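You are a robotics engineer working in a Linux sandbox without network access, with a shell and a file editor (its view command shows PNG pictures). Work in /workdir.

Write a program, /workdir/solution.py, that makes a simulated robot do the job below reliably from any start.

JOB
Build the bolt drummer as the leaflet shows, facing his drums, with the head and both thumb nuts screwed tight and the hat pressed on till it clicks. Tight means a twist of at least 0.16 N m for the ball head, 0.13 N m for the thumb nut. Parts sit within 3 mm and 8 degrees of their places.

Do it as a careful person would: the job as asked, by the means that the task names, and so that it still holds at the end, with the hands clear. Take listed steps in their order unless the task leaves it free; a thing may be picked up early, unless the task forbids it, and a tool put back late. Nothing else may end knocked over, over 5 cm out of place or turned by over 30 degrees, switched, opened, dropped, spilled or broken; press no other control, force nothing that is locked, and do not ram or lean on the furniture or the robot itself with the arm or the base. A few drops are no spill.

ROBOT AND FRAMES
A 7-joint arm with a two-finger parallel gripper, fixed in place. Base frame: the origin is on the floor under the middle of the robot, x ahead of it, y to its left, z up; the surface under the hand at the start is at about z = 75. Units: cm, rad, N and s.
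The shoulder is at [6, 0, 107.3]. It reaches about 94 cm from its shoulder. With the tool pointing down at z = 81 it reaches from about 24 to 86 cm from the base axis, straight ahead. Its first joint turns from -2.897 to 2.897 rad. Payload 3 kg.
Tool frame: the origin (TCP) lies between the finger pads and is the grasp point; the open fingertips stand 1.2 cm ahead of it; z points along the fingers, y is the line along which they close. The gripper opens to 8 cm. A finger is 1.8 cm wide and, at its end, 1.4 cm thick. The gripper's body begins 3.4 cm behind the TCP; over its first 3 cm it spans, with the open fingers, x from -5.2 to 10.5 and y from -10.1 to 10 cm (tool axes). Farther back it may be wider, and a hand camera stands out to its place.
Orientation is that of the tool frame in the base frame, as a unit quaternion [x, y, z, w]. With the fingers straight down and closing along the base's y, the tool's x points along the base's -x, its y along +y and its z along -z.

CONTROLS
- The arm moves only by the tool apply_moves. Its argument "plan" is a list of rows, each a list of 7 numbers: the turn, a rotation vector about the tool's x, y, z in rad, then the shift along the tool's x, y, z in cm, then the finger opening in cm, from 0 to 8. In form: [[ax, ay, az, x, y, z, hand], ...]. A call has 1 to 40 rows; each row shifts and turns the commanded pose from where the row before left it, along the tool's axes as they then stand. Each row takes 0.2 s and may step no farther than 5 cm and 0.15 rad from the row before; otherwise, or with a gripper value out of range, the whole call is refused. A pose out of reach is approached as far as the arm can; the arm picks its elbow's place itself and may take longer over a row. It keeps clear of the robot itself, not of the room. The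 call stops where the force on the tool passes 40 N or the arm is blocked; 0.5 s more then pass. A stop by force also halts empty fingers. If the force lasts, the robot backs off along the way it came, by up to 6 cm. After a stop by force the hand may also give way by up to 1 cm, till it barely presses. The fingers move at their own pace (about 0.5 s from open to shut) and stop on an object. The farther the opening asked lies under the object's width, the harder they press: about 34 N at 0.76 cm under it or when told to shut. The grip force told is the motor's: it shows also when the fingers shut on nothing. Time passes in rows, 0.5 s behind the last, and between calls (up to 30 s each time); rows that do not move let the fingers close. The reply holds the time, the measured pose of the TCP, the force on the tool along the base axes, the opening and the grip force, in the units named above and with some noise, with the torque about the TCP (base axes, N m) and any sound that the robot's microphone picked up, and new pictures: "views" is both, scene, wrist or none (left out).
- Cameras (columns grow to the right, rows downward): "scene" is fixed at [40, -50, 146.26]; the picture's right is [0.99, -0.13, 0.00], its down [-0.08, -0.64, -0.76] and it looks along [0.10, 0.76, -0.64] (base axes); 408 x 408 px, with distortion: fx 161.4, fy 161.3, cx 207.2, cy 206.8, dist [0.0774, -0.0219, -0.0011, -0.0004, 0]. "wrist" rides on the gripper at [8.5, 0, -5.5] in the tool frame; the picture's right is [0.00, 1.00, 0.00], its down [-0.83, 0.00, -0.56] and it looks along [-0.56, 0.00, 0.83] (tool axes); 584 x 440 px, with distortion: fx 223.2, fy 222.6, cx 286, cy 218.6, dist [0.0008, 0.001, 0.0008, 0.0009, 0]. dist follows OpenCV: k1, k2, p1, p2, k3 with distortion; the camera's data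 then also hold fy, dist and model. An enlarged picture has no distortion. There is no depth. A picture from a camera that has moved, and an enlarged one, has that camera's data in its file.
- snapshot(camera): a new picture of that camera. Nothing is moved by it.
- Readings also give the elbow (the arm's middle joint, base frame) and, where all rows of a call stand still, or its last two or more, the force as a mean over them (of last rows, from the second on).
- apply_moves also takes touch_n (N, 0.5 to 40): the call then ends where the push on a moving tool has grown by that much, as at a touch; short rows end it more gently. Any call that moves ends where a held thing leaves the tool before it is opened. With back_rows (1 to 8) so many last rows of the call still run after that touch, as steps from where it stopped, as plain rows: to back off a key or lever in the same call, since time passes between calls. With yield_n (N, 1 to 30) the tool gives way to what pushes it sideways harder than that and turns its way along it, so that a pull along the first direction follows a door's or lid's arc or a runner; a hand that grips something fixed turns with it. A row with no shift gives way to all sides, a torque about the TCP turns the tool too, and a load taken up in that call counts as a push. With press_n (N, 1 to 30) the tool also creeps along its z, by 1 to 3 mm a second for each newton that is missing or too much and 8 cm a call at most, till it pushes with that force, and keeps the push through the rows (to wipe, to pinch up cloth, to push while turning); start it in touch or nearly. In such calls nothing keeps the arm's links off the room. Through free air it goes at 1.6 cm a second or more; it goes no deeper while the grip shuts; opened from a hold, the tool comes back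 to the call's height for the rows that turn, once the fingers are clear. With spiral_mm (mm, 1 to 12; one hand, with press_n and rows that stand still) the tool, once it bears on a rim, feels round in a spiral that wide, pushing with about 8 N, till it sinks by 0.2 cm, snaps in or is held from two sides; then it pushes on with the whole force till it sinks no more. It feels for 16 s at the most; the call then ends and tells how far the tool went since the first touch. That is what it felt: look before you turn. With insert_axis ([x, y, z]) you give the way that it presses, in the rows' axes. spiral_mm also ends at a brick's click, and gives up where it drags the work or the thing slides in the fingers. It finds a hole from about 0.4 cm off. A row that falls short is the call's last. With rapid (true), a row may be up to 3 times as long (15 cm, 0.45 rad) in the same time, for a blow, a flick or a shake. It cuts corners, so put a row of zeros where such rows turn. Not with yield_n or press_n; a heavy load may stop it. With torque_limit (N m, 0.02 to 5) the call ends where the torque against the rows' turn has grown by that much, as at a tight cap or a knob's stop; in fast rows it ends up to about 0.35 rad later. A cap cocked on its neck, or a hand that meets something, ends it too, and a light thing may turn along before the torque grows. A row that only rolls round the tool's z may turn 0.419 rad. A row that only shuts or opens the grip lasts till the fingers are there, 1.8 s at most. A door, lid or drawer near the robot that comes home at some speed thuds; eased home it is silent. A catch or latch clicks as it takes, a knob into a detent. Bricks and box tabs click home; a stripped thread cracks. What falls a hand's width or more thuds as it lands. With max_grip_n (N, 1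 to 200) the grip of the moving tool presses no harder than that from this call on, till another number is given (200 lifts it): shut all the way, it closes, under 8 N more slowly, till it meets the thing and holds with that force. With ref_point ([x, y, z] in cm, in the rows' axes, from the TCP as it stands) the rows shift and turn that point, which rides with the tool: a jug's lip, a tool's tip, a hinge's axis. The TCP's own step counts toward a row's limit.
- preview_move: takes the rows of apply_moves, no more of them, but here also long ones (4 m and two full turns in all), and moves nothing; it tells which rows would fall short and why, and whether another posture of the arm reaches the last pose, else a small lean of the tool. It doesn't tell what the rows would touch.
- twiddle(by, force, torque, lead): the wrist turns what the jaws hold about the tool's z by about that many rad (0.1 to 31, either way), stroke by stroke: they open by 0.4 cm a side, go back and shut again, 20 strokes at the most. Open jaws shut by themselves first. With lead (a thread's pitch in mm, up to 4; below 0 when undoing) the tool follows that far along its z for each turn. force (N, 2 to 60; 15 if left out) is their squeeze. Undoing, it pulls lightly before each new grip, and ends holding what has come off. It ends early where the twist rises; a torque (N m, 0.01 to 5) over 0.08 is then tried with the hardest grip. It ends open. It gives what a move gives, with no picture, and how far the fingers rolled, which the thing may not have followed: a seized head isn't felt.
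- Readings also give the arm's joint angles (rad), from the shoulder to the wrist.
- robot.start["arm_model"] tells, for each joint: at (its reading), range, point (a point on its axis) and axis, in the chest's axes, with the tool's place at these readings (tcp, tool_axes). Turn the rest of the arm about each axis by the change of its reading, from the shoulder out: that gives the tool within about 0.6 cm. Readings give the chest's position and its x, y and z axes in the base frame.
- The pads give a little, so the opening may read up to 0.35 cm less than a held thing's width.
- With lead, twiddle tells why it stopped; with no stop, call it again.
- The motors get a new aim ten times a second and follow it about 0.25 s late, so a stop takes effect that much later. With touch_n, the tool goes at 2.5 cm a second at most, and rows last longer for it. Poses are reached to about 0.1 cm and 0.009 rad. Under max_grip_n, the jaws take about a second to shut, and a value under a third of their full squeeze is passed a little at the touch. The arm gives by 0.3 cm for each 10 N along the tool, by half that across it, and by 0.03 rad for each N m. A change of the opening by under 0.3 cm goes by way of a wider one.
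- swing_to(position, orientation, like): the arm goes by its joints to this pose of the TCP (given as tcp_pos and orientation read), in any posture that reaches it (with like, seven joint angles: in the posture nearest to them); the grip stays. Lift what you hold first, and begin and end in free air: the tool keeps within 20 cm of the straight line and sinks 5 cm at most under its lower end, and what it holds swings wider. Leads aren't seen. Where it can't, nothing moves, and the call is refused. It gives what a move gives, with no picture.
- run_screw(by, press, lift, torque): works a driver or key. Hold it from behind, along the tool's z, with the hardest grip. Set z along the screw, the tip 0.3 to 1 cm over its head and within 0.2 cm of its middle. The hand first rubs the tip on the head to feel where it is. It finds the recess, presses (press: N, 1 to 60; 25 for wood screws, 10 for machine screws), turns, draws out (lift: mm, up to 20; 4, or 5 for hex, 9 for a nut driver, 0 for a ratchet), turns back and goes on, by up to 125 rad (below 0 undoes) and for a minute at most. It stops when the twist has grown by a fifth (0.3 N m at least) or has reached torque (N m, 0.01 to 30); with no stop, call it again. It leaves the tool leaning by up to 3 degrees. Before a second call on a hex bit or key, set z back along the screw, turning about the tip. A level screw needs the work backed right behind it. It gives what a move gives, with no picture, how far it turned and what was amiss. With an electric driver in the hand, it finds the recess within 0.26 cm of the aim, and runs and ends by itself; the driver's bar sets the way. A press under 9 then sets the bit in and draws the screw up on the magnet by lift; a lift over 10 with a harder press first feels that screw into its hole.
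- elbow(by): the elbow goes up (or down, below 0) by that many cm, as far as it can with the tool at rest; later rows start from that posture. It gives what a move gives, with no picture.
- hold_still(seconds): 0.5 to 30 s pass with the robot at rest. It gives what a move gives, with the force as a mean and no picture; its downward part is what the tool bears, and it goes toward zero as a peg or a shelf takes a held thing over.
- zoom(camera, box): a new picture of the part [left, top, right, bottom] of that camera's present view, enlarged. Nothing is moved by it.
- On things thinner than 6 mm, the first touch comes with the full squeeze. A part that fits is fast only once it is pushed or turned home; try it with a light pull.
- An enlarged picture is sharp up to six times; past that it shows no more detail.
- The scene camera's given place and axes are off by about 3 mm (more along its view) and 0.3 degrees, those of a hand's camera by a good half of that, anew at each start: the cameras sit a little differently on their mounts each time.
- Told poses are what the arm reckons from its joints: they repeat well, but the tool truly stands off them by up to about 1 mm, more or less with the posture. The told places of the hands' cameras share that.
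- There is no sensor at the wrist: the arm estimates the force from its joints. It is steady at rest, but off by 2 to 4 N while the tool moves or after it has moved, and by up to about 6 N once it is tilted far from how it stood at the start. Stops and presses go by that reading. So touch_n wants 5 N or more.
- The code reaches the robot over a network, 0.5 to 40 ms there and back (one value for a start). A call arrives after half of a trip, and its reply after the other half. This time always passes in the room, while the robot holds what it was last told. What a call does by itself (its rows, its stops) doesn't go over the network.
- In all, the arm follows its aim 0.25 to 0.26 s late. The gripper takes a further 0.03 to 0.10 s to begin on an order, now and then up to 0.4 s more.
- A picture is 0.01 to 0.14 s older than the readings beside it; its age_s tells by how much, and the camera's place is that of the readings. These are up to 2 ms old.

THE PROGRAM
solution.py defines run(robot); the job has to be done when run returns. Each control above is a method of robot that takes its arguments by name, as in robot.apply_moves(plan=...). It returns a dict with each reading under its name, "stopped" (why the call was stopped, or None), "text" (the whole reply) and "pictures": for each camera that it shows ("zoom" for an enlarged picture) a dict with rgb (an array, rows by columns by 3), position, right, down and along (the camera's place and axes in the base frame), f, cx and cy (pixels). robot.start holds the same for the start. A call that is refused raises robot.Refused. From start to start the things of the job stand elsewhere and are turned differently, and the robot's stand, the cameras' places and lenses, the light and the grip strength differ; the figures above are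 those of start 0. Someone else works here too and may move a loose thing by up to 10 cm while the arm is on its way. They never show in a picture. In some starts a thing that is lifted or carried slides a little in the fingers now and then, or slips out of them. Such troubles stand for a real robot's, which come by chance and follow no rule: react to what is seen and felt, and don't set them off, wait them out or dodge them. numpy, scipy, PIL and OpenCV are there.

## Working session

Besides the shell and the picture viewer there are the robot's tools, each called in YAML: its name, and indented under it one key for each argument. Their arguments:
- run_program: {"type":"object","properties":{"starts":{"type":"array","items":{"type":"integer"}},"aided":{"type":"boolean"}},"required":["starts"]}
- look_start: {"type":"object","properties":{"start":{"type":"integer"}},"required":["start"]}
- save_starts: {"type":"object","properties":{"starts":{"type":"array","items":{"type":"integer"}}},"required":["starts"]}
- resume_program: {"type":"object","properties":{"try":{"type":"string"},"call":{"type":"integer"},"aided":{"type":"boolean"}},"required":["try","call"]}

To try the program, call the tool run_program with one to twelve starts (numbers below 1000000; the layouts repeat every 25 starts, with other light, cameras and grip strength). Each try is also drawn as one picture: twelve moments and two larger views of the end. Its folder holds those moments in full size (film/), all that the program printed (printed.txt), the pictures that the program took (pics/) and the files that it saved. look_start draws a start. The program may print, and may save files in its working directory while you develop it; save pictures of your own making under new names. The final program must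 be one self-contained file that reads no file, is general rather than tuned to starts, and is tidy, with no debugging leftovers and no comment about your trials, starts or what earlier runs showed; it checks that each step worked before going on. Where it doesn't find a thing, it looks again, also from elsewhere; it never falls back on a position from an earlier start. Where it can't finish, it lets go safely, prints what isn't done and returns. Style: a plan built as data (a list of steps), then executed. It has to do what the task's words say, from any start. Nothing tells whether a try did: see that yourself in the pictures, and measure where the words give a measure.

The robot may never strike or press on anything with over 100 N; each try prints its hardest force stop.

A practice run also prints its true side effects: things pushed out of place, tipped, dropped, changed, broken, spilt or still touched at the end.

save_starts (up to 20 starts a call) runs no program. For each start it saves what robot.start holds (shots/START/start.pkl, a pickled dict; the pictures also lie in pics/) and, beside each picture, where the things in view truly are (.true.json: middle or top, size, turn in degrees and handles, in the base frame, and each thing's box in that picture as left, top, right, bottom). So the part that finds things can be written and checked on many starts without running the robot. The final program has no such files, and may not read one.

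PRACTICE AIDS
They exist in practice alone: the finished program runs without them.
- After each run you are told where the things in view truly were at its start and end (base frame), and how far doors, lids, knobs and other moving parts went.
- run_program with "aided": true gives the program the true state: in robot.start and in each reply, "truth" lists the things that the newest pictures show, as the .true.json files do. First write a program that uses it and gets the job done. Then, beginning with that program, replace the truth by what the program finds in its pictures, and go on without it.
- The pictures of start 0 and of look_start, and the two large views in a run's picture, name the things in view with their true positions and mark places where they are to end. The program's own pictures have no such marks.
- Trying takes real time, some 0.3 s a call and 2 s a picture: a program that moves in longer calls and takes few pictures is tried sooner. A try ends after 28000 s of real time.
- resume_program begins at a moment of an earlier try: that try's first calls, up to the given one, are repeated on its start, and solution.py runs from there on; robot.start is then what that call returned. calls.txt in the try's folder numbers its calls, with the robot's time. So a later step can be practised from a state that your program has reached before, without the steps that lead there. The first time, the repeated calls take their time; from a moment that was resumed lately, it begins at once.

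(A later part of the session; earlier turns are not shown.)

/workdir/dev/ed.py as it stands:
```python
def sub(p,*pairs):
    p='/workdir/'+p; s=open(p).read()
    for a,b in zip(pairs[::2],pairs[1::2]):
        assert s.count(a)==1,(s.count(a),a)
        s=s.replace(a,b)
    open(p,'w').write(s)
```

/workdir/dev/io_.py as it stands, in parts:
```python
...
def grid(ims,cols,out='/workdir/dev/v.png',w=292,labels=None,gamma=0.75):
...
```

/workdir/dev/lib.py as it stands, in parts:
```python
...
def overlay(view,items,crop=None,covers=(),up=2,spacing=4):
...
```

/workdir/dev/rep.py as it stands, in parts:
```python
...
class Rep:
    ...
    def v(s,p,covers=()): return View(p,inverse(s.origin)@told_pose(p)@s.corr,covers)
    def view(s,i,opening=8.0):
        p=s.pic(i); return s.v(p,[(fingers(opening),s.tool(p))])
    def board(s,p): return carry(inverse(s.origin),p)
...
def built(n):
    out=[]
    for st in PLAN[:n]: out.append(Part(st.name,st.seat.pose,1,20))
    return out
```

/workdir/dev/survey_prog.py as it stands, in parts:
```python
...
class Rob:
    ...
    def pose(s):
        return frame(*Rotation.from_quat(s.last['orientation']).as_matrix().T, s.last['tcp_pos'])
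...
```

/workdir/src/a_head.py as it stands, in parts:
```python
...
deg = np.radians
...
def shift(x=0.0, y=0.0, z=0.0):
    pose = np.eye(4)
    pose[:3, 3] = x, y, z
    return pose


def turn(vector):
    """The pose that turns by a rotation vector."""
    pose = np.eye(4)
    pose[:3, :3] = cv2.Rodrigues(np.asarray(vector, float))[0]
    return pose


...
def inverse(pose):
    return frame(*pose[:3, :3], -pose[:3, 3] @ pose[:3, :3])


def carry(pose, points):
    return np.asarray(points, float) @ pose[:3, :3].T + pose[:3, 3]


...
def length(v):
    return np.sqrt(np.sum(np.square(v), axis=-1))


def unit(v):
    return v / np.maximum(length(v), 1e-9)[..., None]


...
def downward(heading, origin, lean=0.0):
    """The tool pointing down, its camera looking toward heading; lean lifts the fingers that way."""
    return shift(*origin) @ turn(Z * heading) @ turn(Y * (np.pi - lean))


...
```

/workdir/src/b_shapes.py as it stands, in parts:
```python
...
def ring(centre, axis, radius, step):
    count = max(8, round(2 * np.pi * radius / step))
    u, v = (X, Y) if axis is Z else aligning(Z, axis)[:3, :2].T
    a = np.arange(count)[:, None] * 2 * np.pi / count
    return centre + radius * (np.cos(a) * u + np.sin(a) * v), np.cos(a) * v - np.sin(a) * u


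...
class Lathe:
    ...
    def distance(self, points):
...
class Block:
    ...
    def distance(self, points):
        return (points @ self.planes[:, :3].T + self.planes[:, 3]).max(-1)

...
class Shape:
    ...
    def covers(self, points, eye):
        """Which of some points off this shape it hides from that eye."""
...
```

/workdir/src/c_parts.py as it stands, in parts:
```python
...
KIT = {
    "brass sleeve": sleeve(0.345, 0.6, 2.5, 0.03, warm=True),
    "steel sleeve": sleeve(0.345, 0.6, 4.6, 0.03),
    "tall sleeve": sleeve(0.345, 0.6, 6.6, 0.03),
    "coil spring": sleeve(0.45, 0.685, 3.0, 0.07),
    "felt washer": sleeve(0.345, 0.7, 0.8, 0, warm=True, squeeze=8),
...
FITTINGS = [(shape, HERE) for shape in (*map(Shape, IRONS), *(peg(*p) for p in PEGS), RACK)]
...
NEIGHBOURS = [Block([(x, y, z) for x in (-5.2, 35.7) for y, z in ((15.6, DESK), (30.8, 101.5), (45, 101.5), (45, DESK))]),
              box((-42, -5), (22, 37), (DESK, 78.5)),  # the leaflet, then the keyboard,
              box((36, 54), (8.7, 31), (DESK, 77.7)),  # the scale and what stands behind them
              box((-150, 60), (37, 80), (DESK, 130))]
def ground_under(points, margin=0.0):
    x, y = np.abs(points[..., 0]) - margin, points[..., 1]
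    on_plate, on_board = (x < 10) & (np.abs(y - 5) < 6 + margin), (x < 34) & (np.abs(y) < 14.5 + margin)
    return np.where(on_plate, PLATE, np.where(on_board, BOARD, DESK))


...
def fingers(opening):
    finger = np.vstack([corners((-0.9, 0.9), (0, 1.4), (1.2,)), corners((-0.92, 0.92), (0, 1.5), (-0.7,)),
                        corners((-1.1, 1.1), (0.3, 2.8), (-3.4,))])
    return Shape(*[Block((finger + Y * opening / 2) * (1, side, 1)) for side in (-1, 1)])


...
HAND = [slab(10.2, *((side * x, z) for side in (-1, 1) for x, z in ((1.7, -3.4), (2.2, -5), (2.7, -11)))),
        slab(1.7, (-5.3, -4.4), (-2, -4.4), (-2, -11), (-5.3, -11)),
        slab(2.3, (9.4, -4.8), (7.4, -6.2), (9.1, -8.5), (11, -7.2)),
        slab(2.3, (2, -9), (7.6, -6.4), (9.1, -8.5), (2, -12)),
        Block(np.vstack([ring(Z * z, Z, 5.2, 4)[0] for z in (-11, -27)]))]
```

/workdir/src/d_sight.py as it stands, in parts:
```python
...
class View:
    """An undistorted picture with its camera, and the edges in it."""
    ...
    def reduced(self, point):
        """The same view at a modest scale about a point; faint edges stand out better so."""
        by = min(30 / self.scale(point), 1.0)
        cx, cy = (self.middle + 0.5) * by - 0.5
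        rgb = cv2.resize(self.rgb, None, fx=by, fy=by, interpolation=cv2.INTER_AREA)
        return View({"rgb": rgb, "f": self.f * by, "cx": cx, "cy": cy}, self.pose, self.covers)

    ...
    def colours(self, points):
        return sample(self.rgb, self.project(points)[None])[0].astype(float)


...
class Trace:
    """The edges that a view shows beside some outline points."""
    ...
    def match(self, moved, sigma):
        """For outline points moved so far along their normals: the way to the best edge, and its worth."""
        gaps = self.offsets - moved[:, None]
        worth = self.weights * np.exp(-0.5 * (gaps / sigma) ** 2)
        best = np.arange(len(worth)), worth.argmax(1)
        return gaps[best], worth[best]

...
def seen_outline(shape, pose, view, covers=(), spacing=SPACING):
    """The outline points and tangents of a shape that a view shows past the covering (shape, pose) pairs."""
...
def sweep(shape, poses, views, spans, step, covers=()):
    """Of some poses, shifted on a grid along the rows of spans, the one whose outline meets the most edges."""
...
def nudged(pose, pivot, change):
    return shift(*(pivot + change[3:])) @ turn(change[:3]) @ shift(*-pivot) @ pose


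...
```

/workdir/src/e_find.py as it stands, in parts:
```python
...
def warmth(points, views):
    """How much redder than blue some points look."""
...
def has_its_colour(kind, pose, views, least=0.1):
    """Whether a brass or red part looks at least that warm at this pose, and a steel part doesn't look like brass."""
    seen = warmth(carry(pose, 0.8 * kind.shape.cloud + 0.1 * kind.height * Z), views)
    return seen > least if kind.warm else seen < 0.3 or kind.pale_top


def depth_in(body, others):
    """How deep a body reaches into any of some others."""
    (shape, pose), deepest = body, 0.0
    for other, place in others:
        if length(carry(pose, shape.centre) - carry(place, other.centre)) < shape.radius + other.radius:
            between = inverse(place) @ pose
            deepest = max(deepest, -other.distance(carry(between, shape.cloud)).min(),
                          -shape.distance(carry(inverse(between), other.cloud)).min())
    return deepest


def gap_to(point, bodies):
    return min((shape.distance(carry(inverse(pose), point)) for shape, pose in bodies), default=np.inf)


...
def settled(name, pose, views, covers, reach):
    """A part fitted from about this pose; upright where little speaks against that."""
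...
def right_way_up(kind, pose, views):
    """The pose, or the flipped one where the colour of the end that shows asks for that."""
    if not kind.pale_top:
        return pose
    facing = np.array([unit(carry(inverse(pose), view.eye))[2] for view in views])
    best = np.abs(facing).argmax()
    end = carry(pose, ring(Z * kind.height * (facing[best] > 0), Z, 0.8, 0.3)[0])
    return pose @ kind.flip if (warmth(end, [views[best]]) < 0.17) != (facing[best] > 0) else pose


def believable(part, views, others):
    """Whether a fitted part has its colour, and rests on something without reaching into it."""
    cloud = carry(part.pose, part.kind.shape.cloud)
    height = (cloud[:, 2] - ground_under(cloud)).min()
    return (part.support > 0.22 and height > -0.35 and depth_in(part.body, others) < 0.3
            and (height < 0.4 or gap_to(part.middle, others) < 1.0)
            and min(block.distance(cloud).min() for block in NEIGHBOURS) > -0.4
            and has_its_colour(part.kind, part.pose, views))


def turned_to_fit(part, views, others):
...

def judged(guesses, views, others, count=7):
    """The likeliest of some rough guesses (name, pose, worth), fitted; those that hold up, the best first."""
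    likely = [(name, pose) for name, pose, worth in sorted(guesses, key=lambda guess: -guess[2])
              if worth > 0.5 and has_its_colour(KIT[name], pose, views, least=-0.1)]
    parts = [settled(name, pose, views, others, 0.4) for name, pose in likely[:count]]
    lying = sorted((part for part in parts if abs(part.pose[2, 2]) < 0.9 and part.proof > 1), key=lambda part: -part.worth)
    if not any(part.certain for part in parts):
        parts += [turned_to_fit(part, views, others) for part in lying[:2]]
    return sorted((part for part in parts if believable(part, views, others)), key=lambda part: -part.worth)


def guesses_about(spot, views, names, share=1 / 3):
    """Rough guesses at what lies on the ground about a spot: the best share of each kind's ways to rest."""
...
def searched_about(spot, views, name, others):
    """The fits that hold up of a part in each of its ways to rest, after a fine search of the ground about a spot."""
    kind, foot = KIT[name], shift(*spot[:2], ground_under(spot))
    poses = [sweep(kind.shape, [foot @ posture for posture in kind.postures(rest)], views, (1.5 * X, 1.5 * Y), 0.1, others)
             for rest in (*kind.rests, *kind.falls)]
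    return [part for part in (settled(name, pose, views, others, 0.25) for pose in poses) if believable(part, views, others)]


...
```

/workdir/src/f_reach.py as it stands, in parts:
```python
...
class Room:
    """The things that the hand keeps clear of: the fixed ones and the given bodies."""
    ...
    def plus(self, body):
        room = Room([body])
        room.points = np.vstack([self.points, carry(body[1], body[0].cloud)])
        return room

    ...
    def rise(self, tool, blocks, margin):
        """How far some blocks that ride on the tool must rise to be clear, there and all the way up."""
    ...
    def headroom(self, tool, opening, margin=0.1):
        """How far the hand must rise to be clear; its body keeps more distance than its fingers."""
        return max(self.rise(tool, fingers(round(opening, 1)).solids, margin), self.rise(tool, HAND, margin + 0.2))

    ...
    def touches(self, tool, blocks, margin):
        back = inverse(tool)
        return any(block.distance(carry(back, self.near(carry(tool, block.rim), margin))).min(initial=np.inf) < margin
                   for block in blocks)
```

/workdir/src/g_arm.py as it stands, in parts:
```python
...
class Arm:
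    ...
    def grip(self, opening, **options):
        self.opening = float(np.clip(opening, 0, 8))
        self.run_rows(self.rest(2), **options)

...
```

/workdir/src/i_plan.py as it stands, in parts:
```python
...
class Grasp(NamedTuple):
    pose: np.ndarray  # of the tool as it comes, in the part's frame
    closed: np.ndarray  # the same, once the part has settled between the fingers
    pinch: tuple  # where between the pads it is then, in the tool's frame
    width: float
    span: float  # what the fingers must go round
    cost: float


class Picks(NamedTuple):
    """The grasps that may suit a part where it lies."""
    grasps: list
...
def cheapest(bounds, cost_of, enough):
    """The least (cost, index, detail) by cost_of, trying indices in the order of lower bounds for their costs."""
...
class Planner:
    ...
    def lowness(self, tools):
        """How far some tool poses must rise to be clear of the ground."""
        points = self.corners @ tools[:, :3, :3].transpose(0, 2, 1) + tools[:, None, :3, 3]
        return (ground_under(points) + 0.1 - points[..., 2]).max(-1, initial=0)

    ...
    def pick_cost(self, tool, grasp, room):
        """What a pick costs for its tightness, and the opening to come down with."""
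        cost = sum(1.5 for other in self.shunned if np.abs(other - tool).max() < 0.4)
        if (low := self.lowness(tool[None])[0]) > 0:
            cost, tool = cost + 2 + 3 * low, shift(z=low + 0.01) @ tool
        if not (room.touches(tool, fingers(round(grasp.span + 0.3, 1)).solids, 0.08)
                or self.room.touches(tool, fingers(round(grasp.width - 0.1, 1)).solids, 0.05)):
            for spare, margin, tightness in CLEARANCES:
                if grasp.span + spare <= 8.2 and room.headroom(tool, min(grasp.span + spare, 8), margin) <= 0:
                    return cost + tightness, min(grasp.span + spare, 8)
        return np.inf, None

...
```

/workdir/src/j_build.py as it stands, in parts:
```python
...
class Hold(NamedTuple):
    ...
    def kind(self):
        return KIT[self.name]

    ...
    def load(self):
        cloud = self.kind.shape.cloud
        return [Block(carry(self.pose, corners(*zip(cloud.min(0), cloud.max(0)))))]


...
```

```bash
cd /workdir
cat dev/ed.py; python3 - <<'E'
import sys; sys.path.insert(0,'dev')
from ed import sub
sub('src/i_plan.py',
'''    span: float  # what the fingers must go round
    cost: float

''','''    span: float  # what the fingers must go round
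    cost: float
    back: float = 0.0  # how much of the way in runs along the fingers
    slide: np.ndarray = None  # for a rough grasp, the way to draw the part out before it is lifted

''',
'''                if grasp.span + spare <= 8.2 and room.headroom(tool, min(grasp.span + spare, 8), margin) <= 0:
                    return cost + tightness, min(grasp.span + spare, 8)
''','''                opening = min(grasp.span + spare, 8)
                if (grasp.span + spare <= 8.2 and room.headroom(tool @ shift(z=-grasp.back), opening, margin) <= 0
                        and not (grasp.back and room.in_hand(tool, opening, margin))):
                    return cost + tightness, opening
''')
sub('src/f_reach.py',
'''                   for block in blocks)
''','''                   for block in blocks)

    def in_hand(self, tool, opening, margin=0.1):
        """Whether something reaches into the hand."""
        return self.touches(tool, fingers(round(opening, 1)).solids, margin) or self.touches(tool, HAND, margin + 0.2)
''')
open('src/i_rescue.py','w').write('''

# ---------------------------------------------------------------- getting at a part that is hemmed in

ROUGH_TURNS = np.array([downward(heading, (0, 0, 0), lean) @ turn(X * tilt) for heading, lean, tilt in
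                        product(deg(np.arange(0, 360, 10)), deg([-40, -27, -14, 0, 14, 27, 40, 52, 62]), deg([-16, 0, 16]))])
COMPASS = ring(np.zeros(3), Z, 1, 0.52)[0]
SLIDES = [np.zeros(3), *(way * by + 0.25 * Z for by in (0.6, 1.5, 3, 5) for way in COMPASS)]


def thinned(points, cell):
    return points[np.unique(np.rint(points / cell), axis=0, return_index=True)[1]]


def bites(cloud):
    """For a part's points in the tool's axes: places of the tool at which the pads close on it, its widths, and costs."""
    aims = thinned(cloud, (0.4, 2.0, 0.3))
    x, y, z = np.float32(cloud.T[:, None] - aims.T[..., None])

    def extent(chosen):
        return np.where(chosen, y, 0).min(1, keepdims=True), np.where(chosen, y, 0).max(1, keepdims=True)

    between, low, high = (np.abs(x) < 0.95) & (z < 0.4), 0, 0
    for _ in range(3):
        taken = between & (y > low - 2.2) & (y < high + 2.2)
        low, high = extent(taken)
    on_pad = taken & (np.abs(x) < 0.65) & (z < 0.17) & (z > -1.4)
    inner_low, inner_high = extent(on_pad)
    touches = on_pad & (y < inner_low + 0.08), on_pad & (y > inner_high - 0.08)
    left, right = (np.stack([(x * touch).sum(1), (z * touch).sum(1)], 1) / touch.sum(1)[:, None] for touch in touches)
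    width = (high - low)[:, 0]
    slant = (width - (inner_high - inner_low)[:, 0]) / np.minimum(0.5 * width + 1e-3, 0.6)
    skew = length(left - right) / (width + 0.5)
    good = (width > 0.12) & (slant < 0.4) & (skew < 0.55) & ((z * taken).min(1) > -3.6)
    return (aims + (low + high) / 2 * Y - 0.8 * Z)[good], width[good], (4 * slant + 3 * skew + 0.25 / (width + 0.1))[good]


def thickets(tips, widths, points):
    """For some places of the tool, whether points in its axes lie plainly within the fingers or the palm."""
    x, y, z = np.abs(np.float32(points.T[:2, None] - tips.T[:2, :, None])), None, None
    x, y, z = *x, np.float32(points[:, 2] - tips[:, 2:])
    out = y - widths[:, None] / 2
    in_fingers = (x < 0.95) & (z < 1.25) & (out > 0.2) & (out < np.maximum(1.7, 1.5 - 0.48 * z))
    return np.where(z > -3.3, in_fingers, (x < 1.9) & (y < 10.3)).any(1)


class Rescuer(Planner):
    """Finds ways to get a part out from among other things, however it then lies in the fingers."""

    def snags(self, pose, slide):
        """How many points of other things are in the way of the part as it slides so far and then rises."""
        shape, back = self.kind.shape, inverse(shift(*slide) @ pose)
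        cloud = carry(pose, shape.cloud)
        points = self.room.near(np.vstack([cloud, cloud + slide]), 0.1)
        points = points[shape.distance(carry(inverse(pose), points)) > 0.03]
        way = np.linspace(0 * slide, slide, 2 + int(length(slide) / 0.25))[:, None]
        met = (shape.distance(carry(inverse(pose), points - way)) < 0).any(0)
        above = shape.covers(carry(back, points), carry(back, cloud[0] - 900 * Z))
        return (met | above).sum() + ((cloud + way)[..., 2] < ground_under(cloud + way) - 0.25).any(0).sum()

    def ways_out(self, pose):
        """The slides after which the part can be lifted, with their costs, the best first."""
        ways = [(0.2 * self.snags(pose, slide) + 0.25 * length(slide), slide) for slide in SLIDES]
        ways.sort(key=lambda way: way[0])
        return [way for way in ways if way[0] < ways[0][0] + 2.5]

    def passes(self, tool, opening, slide):
        """Whether the hand can slide so far and then rise."""
        tool = shift(z=self.lowness(tool[None])[0] + 0.02) @ tool
        way = np.linspace(slide, 0 * slide, int(length(slide) / 0.6), False)
        return (self.room.headroom(shift(*slide) @ tool, opening, 0.05) <= 0
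                and not any(self.room.in_hand(shift(*step) @ tool, opening, 0.05) for step in way))

    def rough_grasps(self, pose):
        """Tool poses at which the pads close on some of the part, its width there, and the least that they cost."""
        cloud, found = carry(pose, self.kind.shape.cloud), []
        near = thinned(self.room.near(cloud, 13), 0.45)
        turns = shift(*cloud.mean(0)) @ ROUGH_TURNS
        for tool in turns[np.isfinite(self.bounds(turns, 2.5))]:
            tips, widths, costs = bites(carry(inverse(tool), cloud))
            free = ~thickets(tips, widths, carry(inverse(tool), near))
            found += [(tool @ shift(*tip), *rest) for tip, *rest in zip(tips[free], widths[free], costs[free])]
        tools, widths, costs = map(np.array, zip(*found)) if found else (np.zeros((0, 4, 4)), [], [])
        return tools, widths, costs + self.bounds(tools) + 0.15 * length(tools[:, :3, 3] - cloud.mean(0))

    def snatch(self, pose):
        """The best rough grasp on the part and the opening to come with; None where there is none."""
        tools, widths, bounds = self.rough_grasps(pose)
        room, ways = self.room.plus((self.kind.shape, pose)), self.ways_out(pose)

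        def cost_of(i):
            held = inverse(pose) @ tools[i]
            for back in 0, 1.5, 3.5:
                grasp = Grasp(held, held, (0, 0, 0.8), widths[i], widths[i], 0, back)
                cost, opening = self.pick_cost(tools[i], grasp, room)
                for more, slide in ways if opening else ():
                    if self.passes(tools[i], widths[i], slide):
                        return bounds[i] + cost + 0.2 * back + more - ways[0][0], (grasp._replace(slide=slide), opening)
            return np.inf, None

        return cheapest(bounds, cost_of, 40)[2]
''')
E
sed -i 's/^    x, y, z = np.abs(np.float32(points.T\[:2, None\] - tips.T\[:2, :, None\])), None, None$/    x, y, z = np.float32(points.T[:, None] - tips.T[..., None])/; s/^    x, y, z = \*x, np.float32(points\[:, 2\] - tips\[:, 2:\])$/    x, y = np.abs(x), np.abs(y)/' src/i_rescue.py
cd dev && export OMP_NUM_THREADS=1 OPENBLAS_NUM_THREADS=1 && cat > tres.py <<'E'
from rep import *
import time
out={}
for s,ids,n,name,at in ((50,(410,412,414),6,'copper drum',[35,33.9,76.9]),(59,(383,386),7,'leg nut',[70.6,4.5,78.2]),(60,(510,513),12,'arm nut',[51.8,32.1,77.6])):
    R=Rep('035',s); vs=[R.view(i) for i in ids]; spot=R.board(at); B=[p.body for p in built(n)]
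    vs=[v.reduced(spot) for v in vs]
    p=judged(guesses_about(spot,vs,[name],1),vs,FITTINGS+B,3)[0]
    t=time.time(); r=Rescuer(KIT[name],Room(B),R.shoulder); w=r.ways_out(p.pose); t1=time.time()-t
    g=r.snatch(p.pose)
    print(s,name,p.middle,round(p.support,2),'ways',[(round(c,1),v) for c,v in w[:3]],round(t1,1),round(time.time()-t-t1,1))
    if g: T=p.pose@g[0].pose; print('   tool',T[:3,3],'z',T[:3,2],'y',T[:3,1],'w',g[0].width,'open',g[1],'back',g[0].back,g[0].slide)
    out[s]=(R.view(ids[0]),p,g)
ims=[overlay(v,[p.body]+([(fingers(round(g[1],1)),p.pose@g[0].pose)] if g else []),up=1) for v,p,g in out.values()]
grid(ims,3,w=500)
E
python3 tres.py
```

```text
def sub(p,*pairs):
    p='/workdir/'+p; s=open(p).read()
    for a,b in zip(pairs[::2],pairs[1::2]):
        assert s.count(a)==1,(s.count(a),a)
        s=s.replace(a,b)
    open(p,'w').write(s)
50 copper drum [ 3.765 -3.696 76.936] 0.63 ways [(np.float64(0.0), array([0., 0., 0.])), (np.float64(0.2), array([0.6 , 0.  , 0.25])), (np.float64(0.2), array([0.52, 0.3 , 0.25]))] 0.1 5.2
   tool [ 3.869 -3.927 78.049] z [ 0.121 -0.21  -0.97 ] y [-0.866 -0.5    0.   ] w 3.1459506 open 4.5459504 back 0 [0. 0. 0.]
59 leg nut [ 4.58   1.647 77.552] 0.29 ways [(np.float64(8.4), array([-1.5 ,  0.  ,  0.25])), (np.float64(10.2), array([ 0.52, -0.3 ,  0.25]))] 0.8 4.0
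   tool [ 1.901  5.22  80.93 ] z [ 0.271  0.048 -0.961] y [0.947 0.167 0.276] w 1.307127 open 2.707127 back 0 [-1.5   0.    0.25]Traceback (most recent call last):
  File "/workdir/dev/tres.py", line 7, in <module>
    p=judged(guesses_about(spot,vs,[name],1),vs,FITTINGS+B,3)[0]
      ~~~~~~~~~~~~~~~~~~~~~~~~~~~~~~~~~~~~~~~~~~~~~~~~~~~~~~~^^^
IndexError: list index out of range
```

View /workdir/dev/v.png

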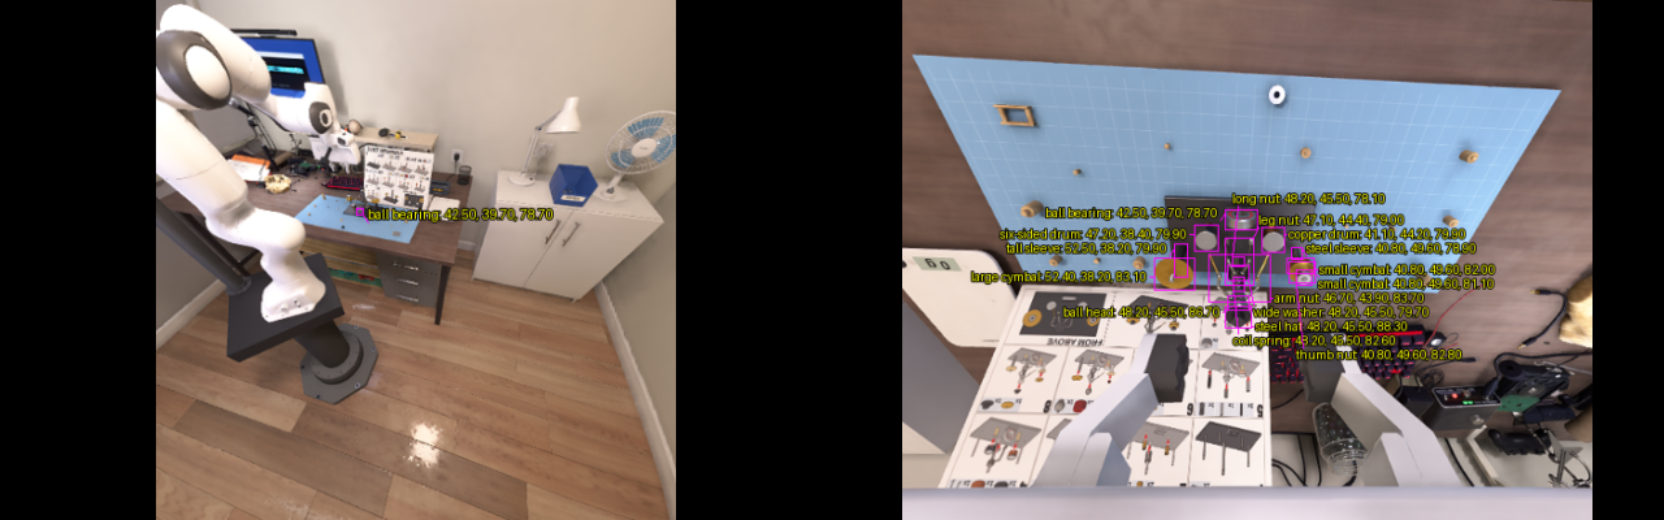

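```bash
cd /workdir/dev && export OMP_NUM_THREADS=1 OPENBLAS_NUM_THREADS=1 && python3 - <<'E'
from ed import sub
sub('src/i_rescue.py','(4 * slant + 3 * skew + 0.25 / (width + 0.1))[good]','(4 * slant + 3 * skew + 0.25 / (width + 0.1) + 0.2 * width)[good]')
E
cat > tres.py <<'E'
from rep import *
import time
out={}
for s,ids,n,name,at in ((50,(412,414),6,'copper drum',[35,33.9,76.9]),(59,(383,386),7,'leg nut',[70.6,4.5,78.2]),(60,(510,513),12,'arm nut',[51.8,32.1,77.6])):
    R=Rep('035',s); vs=[R.view(i) for i in ids]; spot=R.board(at); B=[p.body for p in built(n)]
    vs=[v.reduced(spot) for v in vs]; t=time.time()
    c=judged(guesses_about(spot,vs,[name],1),vs,FITTINGS+B,3); t1=time.time()-t; c2=searched_about(spot,vs,name,FITTINGS+B)
    print(s,spot,[(round(p.support,2),round(p.proof,1)) for p in c],[(round(p.support,2),round(p.proof,1)) for p in c2],t1,time.time()-t-t1)
    p=max(c+c2,key=lambda p:p.proof,default=None)
    if p is None: continue
    t=time.time(); r=Rescuer(KIT[name],Room(B),R.shoulder); w=r.ways_out(p.pose); t1=time.time()-t
    g=r.snatch(p.pose)
    print(s,name,p.middle,round(p.support,2),'down',-p.pose[2,:3],'ways',[(round(c,1),v) for c,v in w[:3]],round(t1,1),round(time.time()-t-t1,1))
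    if g: T=p.pose@g[0].pose; print('   tool',T[:3,3],'z',T[:3,2],'y',T[:3,1],'w',g[0].width,'open',g[1],'back',g[0].back,g[0].slide)
    out[s]=([R.view(i) for i in ids],p,g)
ims=[overlay(v[k],[p.body]+([(fingers(round(g[1],1)),p.pose@g[0].pose)] if g and k==0 else []),up=1) for k in (0,1) for v,p,g in out.values()]
grid(ims,len(out),w=500)
E
python3 tres.py
```

```text
50 [ 3.748 -3.732 76.748] [(0.71, 19.5), (0.25, 1.1)] [(0.24, 1.5), (0.71, 19.4), (0.26, 1.2)] 0.19416165351867676 0.2996220588684082
50 copper drum [ 3.766 -3.708 76.979] 0.71 down [0.997 0.001 0.079] ways [(np.float64(0.0), array([0., 0., 0.])), (np.float64(0.2), array([0.6 , 0.  , 0.25])), (np.float64(0.2), array([0.52, 0.3 , 0.25]))] 0.1 2.9
   tool [ 3.518 -4.296 78.861] z [-0.121 -0.21  -0.97 ] y [-0.866  0.5   -0.   ] w 1.6575052 open 3.2575052 back 0 [0. 0. 0.]
59 [ 3.429  3.137 78.001] [(0.29, 9.4)] [(0.26, 6.7)] 2.7418415546417236 14.547382116317749
59 leg nut [ 4.58   1.647 77.552] 0.29 down [0.955 0.279 0.103] ways [(np.float64(8.4), array([-1.5 ,  0.  ,  0.25])), (np.float64(10.2), array([ 0.52, -0.3 ,  0.25]))] 0.9 3.2
   tool [ 1.771  5.384 81.276] z [ 0.271  0.048 -0.961] y [0.947 0.167 0.276] w 1.307127 open 2.907127 back 0 [-1.5   0.    0.25]
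60 [ 6.846  6.946 77.448] [] [(0.24, 0.0), (0.24, 3.8)] 1.9313340187072754 21.61063528060913
60 arm nut [ 5.21   5.427 78.295] 0.24 down [-0.002  0.307 -0.952] ways [(np.float64(0.0), array([0., 0., 0.])), (np.float64(0.2), array([0.6 , 0.  , 0.25])), (np.float64(0.2), array([0.52, 0.3 , 0.25]))] 1.0 3.4
   tool [ 6.981 11.856 78.628] z [ 0.  0. -1.] y [-0.94   0.342  0.   ] w 0.24615389 open 1.846154 back 0 [0. 0. 0.]
```

View /workdir/dev/v.png

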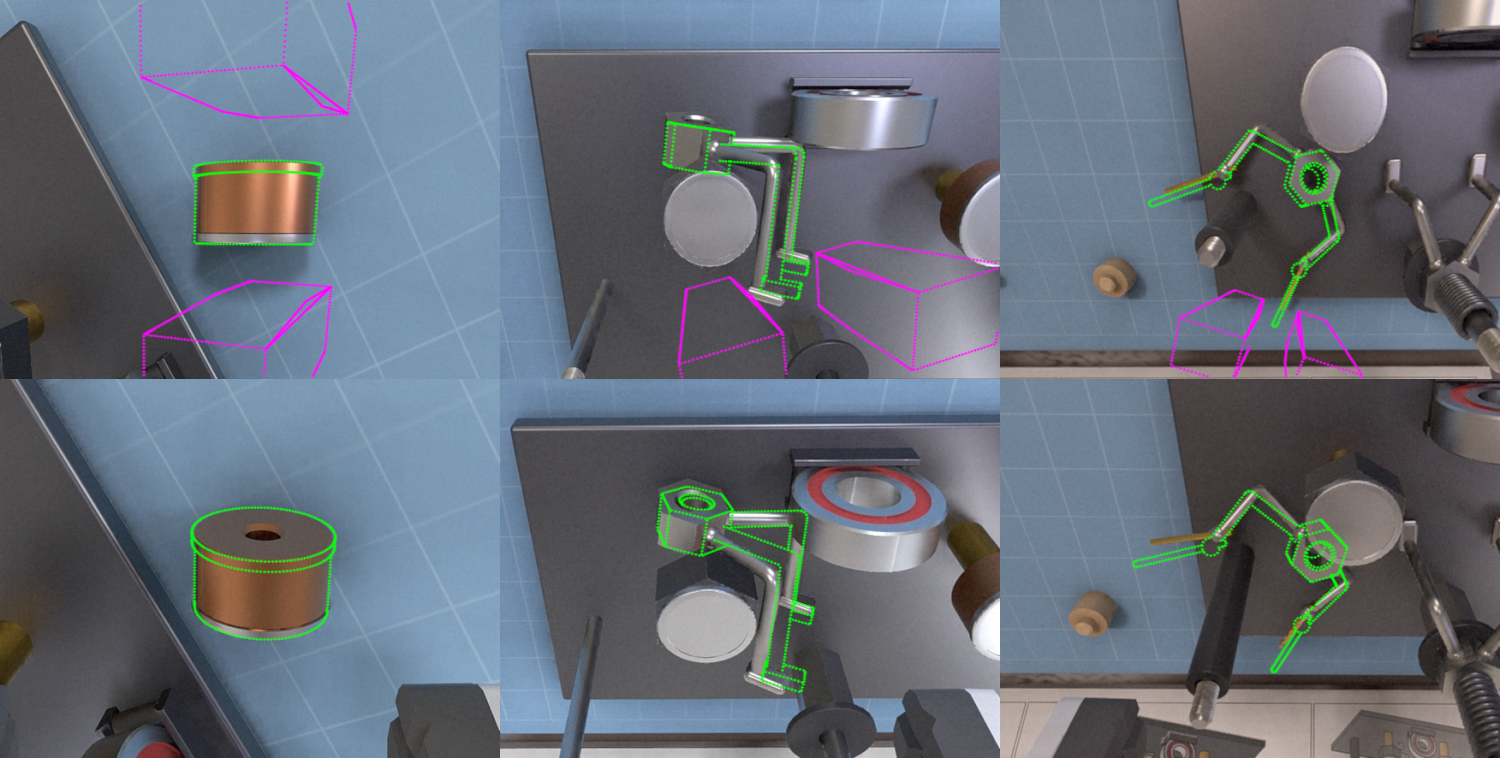

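```bash
cd /workdir && grep -h "=====" runs/034_start33/log.txt | awk '{printf "%s ",$(NF-2)} END{print ""}'; grep -h "=====" runs/034_start16/log.txt | awk '{printf "%s ",$(NF-2)} END{print ""}'; tail -qn1 runs/034_start*/printed.txt | tr '\n' ';'
cd dev && export OMP_NUM_THREADS=1 OPENBLAS_NUM_THREADS=1 && python3 - <<'E'
from rep import *
def cues(pose,views):
    out=[]
    for v in views:
        e=carry(inverse(pose),v.eye)-0.8*Z; f=unit(e)[2]; a=np.arctan2(e[1],e[0])+np.linspace(-0.9,0.9,15)
        band=lambda r,z:warmth(carry(pose,np.column_stack([r*np.cos(a),r*np.sin(a),0*a+z])),[v])
        z=1.6*(f>0); ringp=carry(pose,ring(Z*z,Z,0.85,0.3)[0]); hole=carry(pose,ring(Z*z,Z,0.2,0.1)[0])
        out.append((round(f,2),'end',round(warmth(ringp,[v]),2),'hole',round(np.median(v.colours(hole).sum(1))/np.median(v.colours(ringp).sum(1)),2),'top',round(band(1.39,1.5),2),'mid',round(band(1.33,.8),2),'foot',round(band(1.33,.1),2)))
    return [' '.join(map(str,o)) for o in out]
R=Rep('035',50); vs=[R.view(i) for i in (410,412,414)]; spot=R.board([35,33.9,76.9])
p=judged(guesses_about(spot,vs[1:],['copper drum'],1),[v.reduced(spot) for v in vs[1:]],FITTINGS,3)[0]
print(*cues(p.pose@p.kind.flip,vs),sep='\n')
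print()
for d in sorted(glob.glob('/workdir/runs/03[24]_start*'))[:24]:
    if not os.path.exists(d+'/state06.pkl'): continue
    st=pickle.load(open(d+'/state06.pkl','rb')); pose=[l[1] for l in st['loose'] if l[0]=='copper drum']
    fs=[f for f in sorted(glob.glob(d+'/look*.pkl')) if int(f[-8:-4])>st['call']]
    if not pose or not fs: continue
    L=pickle.load(open(fs[0],'rb')); vs=[View(a,b) for a,b,c in L['views']]
    q=settled('copper drum',pose[0],[v.reduced(pose[0][:3,3]) for v in vs],[],0.4)
    print(d[-11:],round(q.support,2),*cues(q.pose,vs),sep=' | ')
E
```

```text
338 443 569 653 711 766 828 883 1028 1123 1252 1373 1460 1544 1596 1684 2043 2134 2205 3015 
399 509 599 836 891 945 1014 1093 1201 1300 1455 1563 1653 1796 1903 2023 2398 2491 2569 3376 
real 3693 calls 755 clock 1359.4;real 4034 calls 801 clock 1474.8;real 3568 calls 739 clock 1363.7;real 3730 calls 753 clock 1350.2;real 3772 calls 760 clock 1429.5;real 3538 calls 679 clock 1242.2;real 3657 calls 717 clock 1330.0;real 3943 calls 761 clock 1419.5;real 3507 calls 729 clock 1358.3;real 3840 calls 789 clock 1440.7;real 3795 calls 771 clock 1369.4;real 3637 calls 699 clock 1277.7;-0.86 end 0.23 hole 0.24 top -0.11 mid 0.3 foot 0.34
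0.03 end -0.06 hole 1.16 top 0.01 mid 0.44 foot 0.47
-0.42 end 0.09 hole 0.33 top 0.01 mid 0.46 foot 0.46

032_start25 | 0.81 | 0.99 end -0.01 hole 0.94 top 0.05 mid 0.01 foot 0.02 | 0.81 end 0.01 hole 1.0 top 0.14 mid 0.52 foot 0.5
032_start26 | 0.78 | 1.0 end -0.05 hole 0.98 top -0.06 mid -0.0 foot -0.02 | 0.9 end 0.02 hole 0.94 top -0.23 mid 0.03 foot 0.0
032_start28 | 0.71 | 0.99 end -0.0 hole 0.98 top -0.07 mid 0.04 foot 0.0 | 0.81 end 0.02 hole 0.99 top -0.22 mid 0.18 foot 0.16
032_start29 | 0.68 | 1.0 end -0.02 hole 0.95 top -0.06 mid -0.05 foot -0.04 | 0.85 end 0.0 hole 1.02 top -0.24 mid 0.09 foot 0.01
032_start30 | 0.82 | 1.0 end -0.07 hole 1.05 top -0.11 mid -0.06 foot -0.06 | 0.94 end -0.03 hole 1.01 top 0.06 mid 0.32 foot 0.3
032_start38 | 0.8 | 1.0 end -0.08 hole 1.0 top -0.1 mid -0.11 foot -0.1 | 0.86 end -0.05 hole 0.99 top -0.31 mid 0.03 foot 0.0
032_start39 | 0.7 | 1.0 end 0.0 hole 1.02 top -0.04 mid -0.03 foot -0.03 | 0.84 end 0.07 hole 0.96 top -0.21 mid 0.15 foot 0.12
032_start41 | 0.57 | 0.99 end 0.01 hole 1.02 top -0.15 mid -0.04 foot -0.16 | 0.93 end 0.02 hole 0.93 top 0.05 mid 0.32 foot 0.15
032_start43 | 0.77 | 1.0 end 0.0 hole 0.99 top 0.03 mid 0.02 foot 0.01 | 0.9 end 0.03 hole 0.92 top 0.14 mid 0.44 foot 0.43
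032_start46 | 0.75 | 1.0 end -0.01 hole 0.97 top -0.06 mid -0.04 foot -0.05 | 0.85 end 0.06 hole 0.95 top -0.24 mid 0.11 foot 0.08
032_start48 | 0.77 | 1.0 end 0.0 hole 0.96 top -0.07 mid -0.02 foot -0.02 | 0.86 end 0.05 hole 0.97 top -0.22 mid 0.09 foot 0.05
032_start49 | 0.67 | 1.0 end -0.0 hole 1.07 top 0.04 mid 0.02 foot 0.01 | 0.85 end 0.01 hole 1.03 top 0.13 mid 0.5 foot 0.48
034_start11 | 0.8 | 1.0 end 0.01 hole 0.95 top 0.0 mid 0.02 foot 0.02 | 0.85 end 0.04 hole 0.94 top -0.21 mid 0.12 foot 0.1
034_start16 | 0.65 | 0.95 end -0.02 hole 1.01 top -0.18 mid -0.08 foot -0.07 | 0.94 end -0.01 hole 0.88 top 0.1 mid 0.28 foot 0.25
034_start22 | 0.75 | 0.96 end 0.03 hole 0.99 top -0.16 mid -0.1 foot -0.12 | 0.98 end -0.04 hole 0.99 top 0.12 mid 0.17 foot 0.26
034_start25 | 0.81 | 0.99 end -0.01 hole 0.96 top 0.06 mid 0.01 foot 0.02 | 0.81 end 0.01 hole 0.98 top 0.14 mid 0.52 foot 0.51
034_start27 | 0.66 | 1.0 end -0.03 hole 0.97 top 0.01 mid -0.03 foot -0.03 | 0.85 end 0.0 hole 0.97 top 0.11 mid 0.45 foot 0.42
034_start32 | 0.81 | 0.99 end 0.03 hole 1.0 top -0.09 mid 0.01 foot -0.02 | 0.81 end 0.04 hole 1.02 top -0.23 mid 0.16 foot 0.15
034_start33 | 0.74 | 1.0 end 0.07 hole 0.96 top 0.01 mid 0.01 foot 0.02 | 0.9 end 0.09 hole 0.9 top 0.19 mid 0.49 foot 0.47
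034_start34 | 0.75 | 1.0 end -0.01 hole 0.97 top -0.05 mid -0.01 foot -0.01 | 0.86 end 0.04 hole 0.94 top -0.23 mid 0.12 foot 0.1
034_start35 | 0.76 | 1.0 end 0.06 hole 0.95 top -0.06 mid 0.01 foot 0.01 | 0.86 end 0.1 hole 0.94 top -0.22 mid 0.15 foot 0.11
034_start37 | 0.82 | 1.0 end 0.0 hole 0.92 top -0.04 mid 0.01 foot 0.01 | 0.86 end 0.03 hole 0.98 top -0.23 mid 0.11 foot 0.06
034_start40 | 0.78 | 1.0 end 0.01 hole 0.98 top 0.02 mid 0.03 foot 0.03 | 0.9 end 0.03 hole 0.93 top 0.12 mid 0.46 foot 0.42
034_start44 | 0.74 | 1.0 end 0.02 hole 0.94 top -0.05 mid -0.02 foot -0.01 | 0.84 end 0.03 hole 0.97 top -0.22 mid 0.14 foot 0.1
```

```bash
cd /workdir/dev && export OMP_NUM_THREADS=1 OPENBLAS_NUM_THREADS=1 && python3 - <<'E'
from ed import sub
sub('src/e_find.py',
'''    """The pose, or the flipped one where the colour of the end that shows asks for that."""
    if not kind.pale_top:
        return pose
    facing = np.array([unit(carry(inverse(pose), view.eye))[2] for view in views])
    best = np.abs(facing).argmax()
    end = carry(pose, ring(Z * kind.height * (facing[best] > 0), Z, 0.8, 0.3)[0])
    return pose @ kind.flip if (warmth(end, [views[best]]) < 0.17) != (facing[best] > 0) else pose
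''','''    """The pose, or the flipped one where the pale rim, or the colour and hole of the end that shows, ask for that."""
    if not kind.pale_top:
        return pose
    eye, view = max(((unit(carry(inverse(pose), view.eye)), view) for view in views), key=lambda seen: abs(seen[0][2]))
    if abs(eye[2]) < 0.3:
        arc = ring(np.zeros(3), Z, 1.35, 0.2)[0]
        foot, top = (warmth(carry(pose, arc[arc @ eye > 0.8] + Z * z), [view]) for z in (0.1, kind.height - 0.1))
        return pose if foot > top else pose @ kind.flip
    hole, end = (carry(pose, ring(Z * kind.height * (eye[2] > 0), Z, radius, 0.2)[0]) for radius in (0.2, 0.8))
    pale = warmth(end, [view]) < 0.17 and np.median(view.colours(hole)) > 0.65 * np.median(view.colours(end))
    return pose if pale == (eye[2] > 0) else pose @ kind.flip


def seen_through(part, views, others):
    """Whether the views show the edges of things that the part would hide."""
    back, worths = inverse(part.pose), [np.zeros(10)]
    for body, view in product([body for body in others if gap_to(part.middle, [body]) < 0.6], views):
        points, tangents = seen_outline(*body, view)
        hidden = part.kind.shape.covers(carry(back, points), carry(back, view.eye))
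        if hidden.any():
            worths.append(Trace(view, points[hidden], tangents[hidden], 3).match(np.zeros(hidden.sum()), 1.0)[1])
    return np.concatenate(worths).mean() > max(part.support, 0.3)
''',
'''    """How deep a body reaches into any of some others."""
    (shape, pose), deepest = body, 0.0
''','''    """How deep a body reaches into any of some others; below 0 where it stays clear of them."""
    (shape, pose), deepest = body, -np.inf
''',
'''    height = (cloud[:, 2] - ground_under(cloud)).min()
    return (part.support > 0.22 and height > -0.35 and depth_in(part.body, others) < 0.3
            and (height < 0.4 or gap_to(part.middle, others) < 1.0)
            and min(block.distance(cloud).min() for block in NEIGHBOURS) > -0.4
            and has_its_colour(part.kind, part.pose, views))
''','''    height = (cloud[:, 2] - ground_under(cloud)).min()
    return (part.support > 0.22 and height > -0.35
            and (-np.inf if height < 0.4 else -0.3) <= depth_in(part.body, others) < 0.3
            and min(block.distance(cloud).min() for block in NEIGHBOURS) > -0.4
            and has_its_colour(part.kind, part.pose, views)
            and (part.certain or not seen_through(part, views, others)))
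''',
'''def judged(guesses''','''def tilted_to_fit(part, views, others):
    """A doubtful part fitted anew, from the best of some turns and shifts every way."""
    shape, pose = part.kind.shape, part.pose
    for size in 0.25, 0.12:
        poses = [nudged(pose, carry(pose, shape.centre), np.append(size * np.array(way), np.zeros(3)))
                 for way in product((-1, 0, 1), repeat=3)]
        pose = sweep(shape, poses, views, 2.8 * size * np.eye(3), 0.6 * size, others)
    return settled(part.name, pose, views, others, 0.2)


def judged(guesses''')
E
cat > tres.py <<'E'
from rep import *
import time
R=Rep('035',54)
for ids in ((825,827),(829,831),(856,859),(872,875),(905,908)):
    vs=[R.view(i) for i in ids]; vs=[v.reduced(np.array([15,10,77.])) for v in vs]
    p=settled('thumb nut',shift(15,10,76.8),vs,FITTINGS,.25); print(ids,round(p.support,2),seen_through(p,vs,FITTINGS))
out={}
for s,ids,n,name,at in ((50,(412,414),6,'copper drum',[35,33.9,76.9]),(59,(383,386),7,'leg nut',[70.6,4.5,78.2]),(60,(510,513),12,'arm nut',[51.8,32.1,77.6])):
    R=Rep('035',s); vs=[R.view(i) for i in ids]; spot=R.board(at); B=[p.body for p in built(n)]
    vs=[v.reduced(spot) for v in vs]; t=time.time()
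    g=sorted(guesses_about(spot,vs,[name],1),key=lambda g:-g[2])
    print([round(x[2],1) for x in g])
    c=[settled(name,x[1],vs,FITTINGS+B,.4) for x in g[:4]]; t1=time.time()-t
    c2=[tilted_to_fit(p,vs,FITTINGS+B) for p in c]
    print(s,spot,[(round(p.support,2),round(p.proof,1)) for p in c],[(round(p.support,2),round(p.proof,1),believable(p,vs,FITTINGS+B)) for p in c2],t1,time.time()-t-t1)
    p=max(c+c2,key=lambda p:p.proof,default=None)
    if p is None: continue
    t=time.time(); r=Rescuer(KIT[name],Room(B),R.shoulder); w=r.ways_out(p.pose); t1=time.time()-t
    g=r.snatch(p.pose)
    print(s,name,p.middle,round(p.support,2),'down',-p.pose[2,:3],'ways',[(round(c,1),v) for c,v in w[:3]],round(t1,1),round(time.time()-t-t1,1))
    if g: T=p.pose@g[0].pose; print('   tool',T[:3,3],'z',T[:3,2],'y',T[:3,1],'w',g[0].width,'open',g[1],'back',g[0].back,g[0].slide)
    out[s]=([R.view(i) for i in ids],p,g)
pickle.dump({s:o[1].pose for s,o in out.items()},open('fallen.pkl','wb'))
ims=[overlay(v[k],[p.body]+([(fingers(round(g[1],1)),p.pose@g[0].pose)] if g and k==0 else []),up=1) for k in (0,1) for v,p,g in out.values()]
grid(ims,len(out),w=500)
E
python3 tres.py
```

```text
(825, 827) 0.27 True
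(829, 831) 0.27 True
(856, 859) 0.25 True
(872, 875) 0.26 False
(905, 908) 0.24 True
[np.float64(22.1), np.float64(17.9), np.float64(12.1)]
50 [ 3.748 -3.732 76.748] [(0.71, 19.5), (0.25, 1.1), (0.28, 2.3)] [(0.71, 19.5, True), (0.23, 2.5, np.False_), (0.24, 2.7, np.False_)] 0.1618967056274414 1.2975528240203857
50 copper drum [ 3.766 -3.708 76.978] 0.71 down [ 0.997 -0.001 -0.079] ways [(np.float64(0.0), array([0., 0., 0.])), (np.float64(0.2), array([0.6 , 0.  , 0.25])), (np.float64(0.2), array([0.52, 0.3 , 0.25]))] 0.1 2.9
   tool [ 3.928 -3.568 78.796] z [-0.121 -0.21  -0.97 ] y [-0.866  0.5   -0.   ] w 1.664515 open 3.264515 back 0 [0. 0. 0.]
[np.float64(10.4), np.float64(7.0), np.float64(6.2), np.float64(4.1), np.float64(3.2), np.float64(2.3), np.float64(1.0), np.float64(0.7)]
59 [ 3.429  3.137 78.001] [(0.16, -1.6), (0.21, 2.4), (0.16, -1.2), (0.09, -8.2)] [(0.09, -4.8, False), (0.43, 24.8, True), (0.24, 3.0, np.False_), (0.17, -2.8, False)] 2.4942991733551025 11.175366163253784
59 leg nut [ 4.677  1.397 77.793] 0.43 down [ 0.908  0.404 -0.113] ways [(np.float64(11.7), array([-4.33,  2.5 ,  0.25]))] 0.9 15.3
[np.float64(0.0), np.float64(0.0), np.float64(-0.2), np.float64(-1.6), np.float64(-1.7), np.float64(-2.5), np.float64(-3.5), np.float64(-4.1), np.float64(-4.6), np.float64(-4.7)]
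60 [ 6.846  6.946 77.448] [(0.23, 0.3), (0.14, -2.8), (0.23, 2.9), (0.1, -7.3)] [(0.46, 21.8, True), (0.17, -1.9, False), (0.46, 21.3, True), (0.46, 21.4, True)] 3.1974735260009766 13.615798711776733
60 arm nut [ 5.103  5.285 78.457] 0.46 down [ 0.02   0.072 -0.997] ways [(np.float64(0.0), array([0., 0., 0.])), (np.float64(0.2), array([0.6 , 0.  , 0.25])), (np.float64(0.2), array([0.52, 0.3 , 0.25]))] 1.2 3.7
   tool [11.781  6.06  77.511] z [-0.238 -0.042 -0.97 ] y [-0.174  0.985 -0.   ] w 0.23567571 open 1.6356757 back 0 [0. 0. 0.]
```

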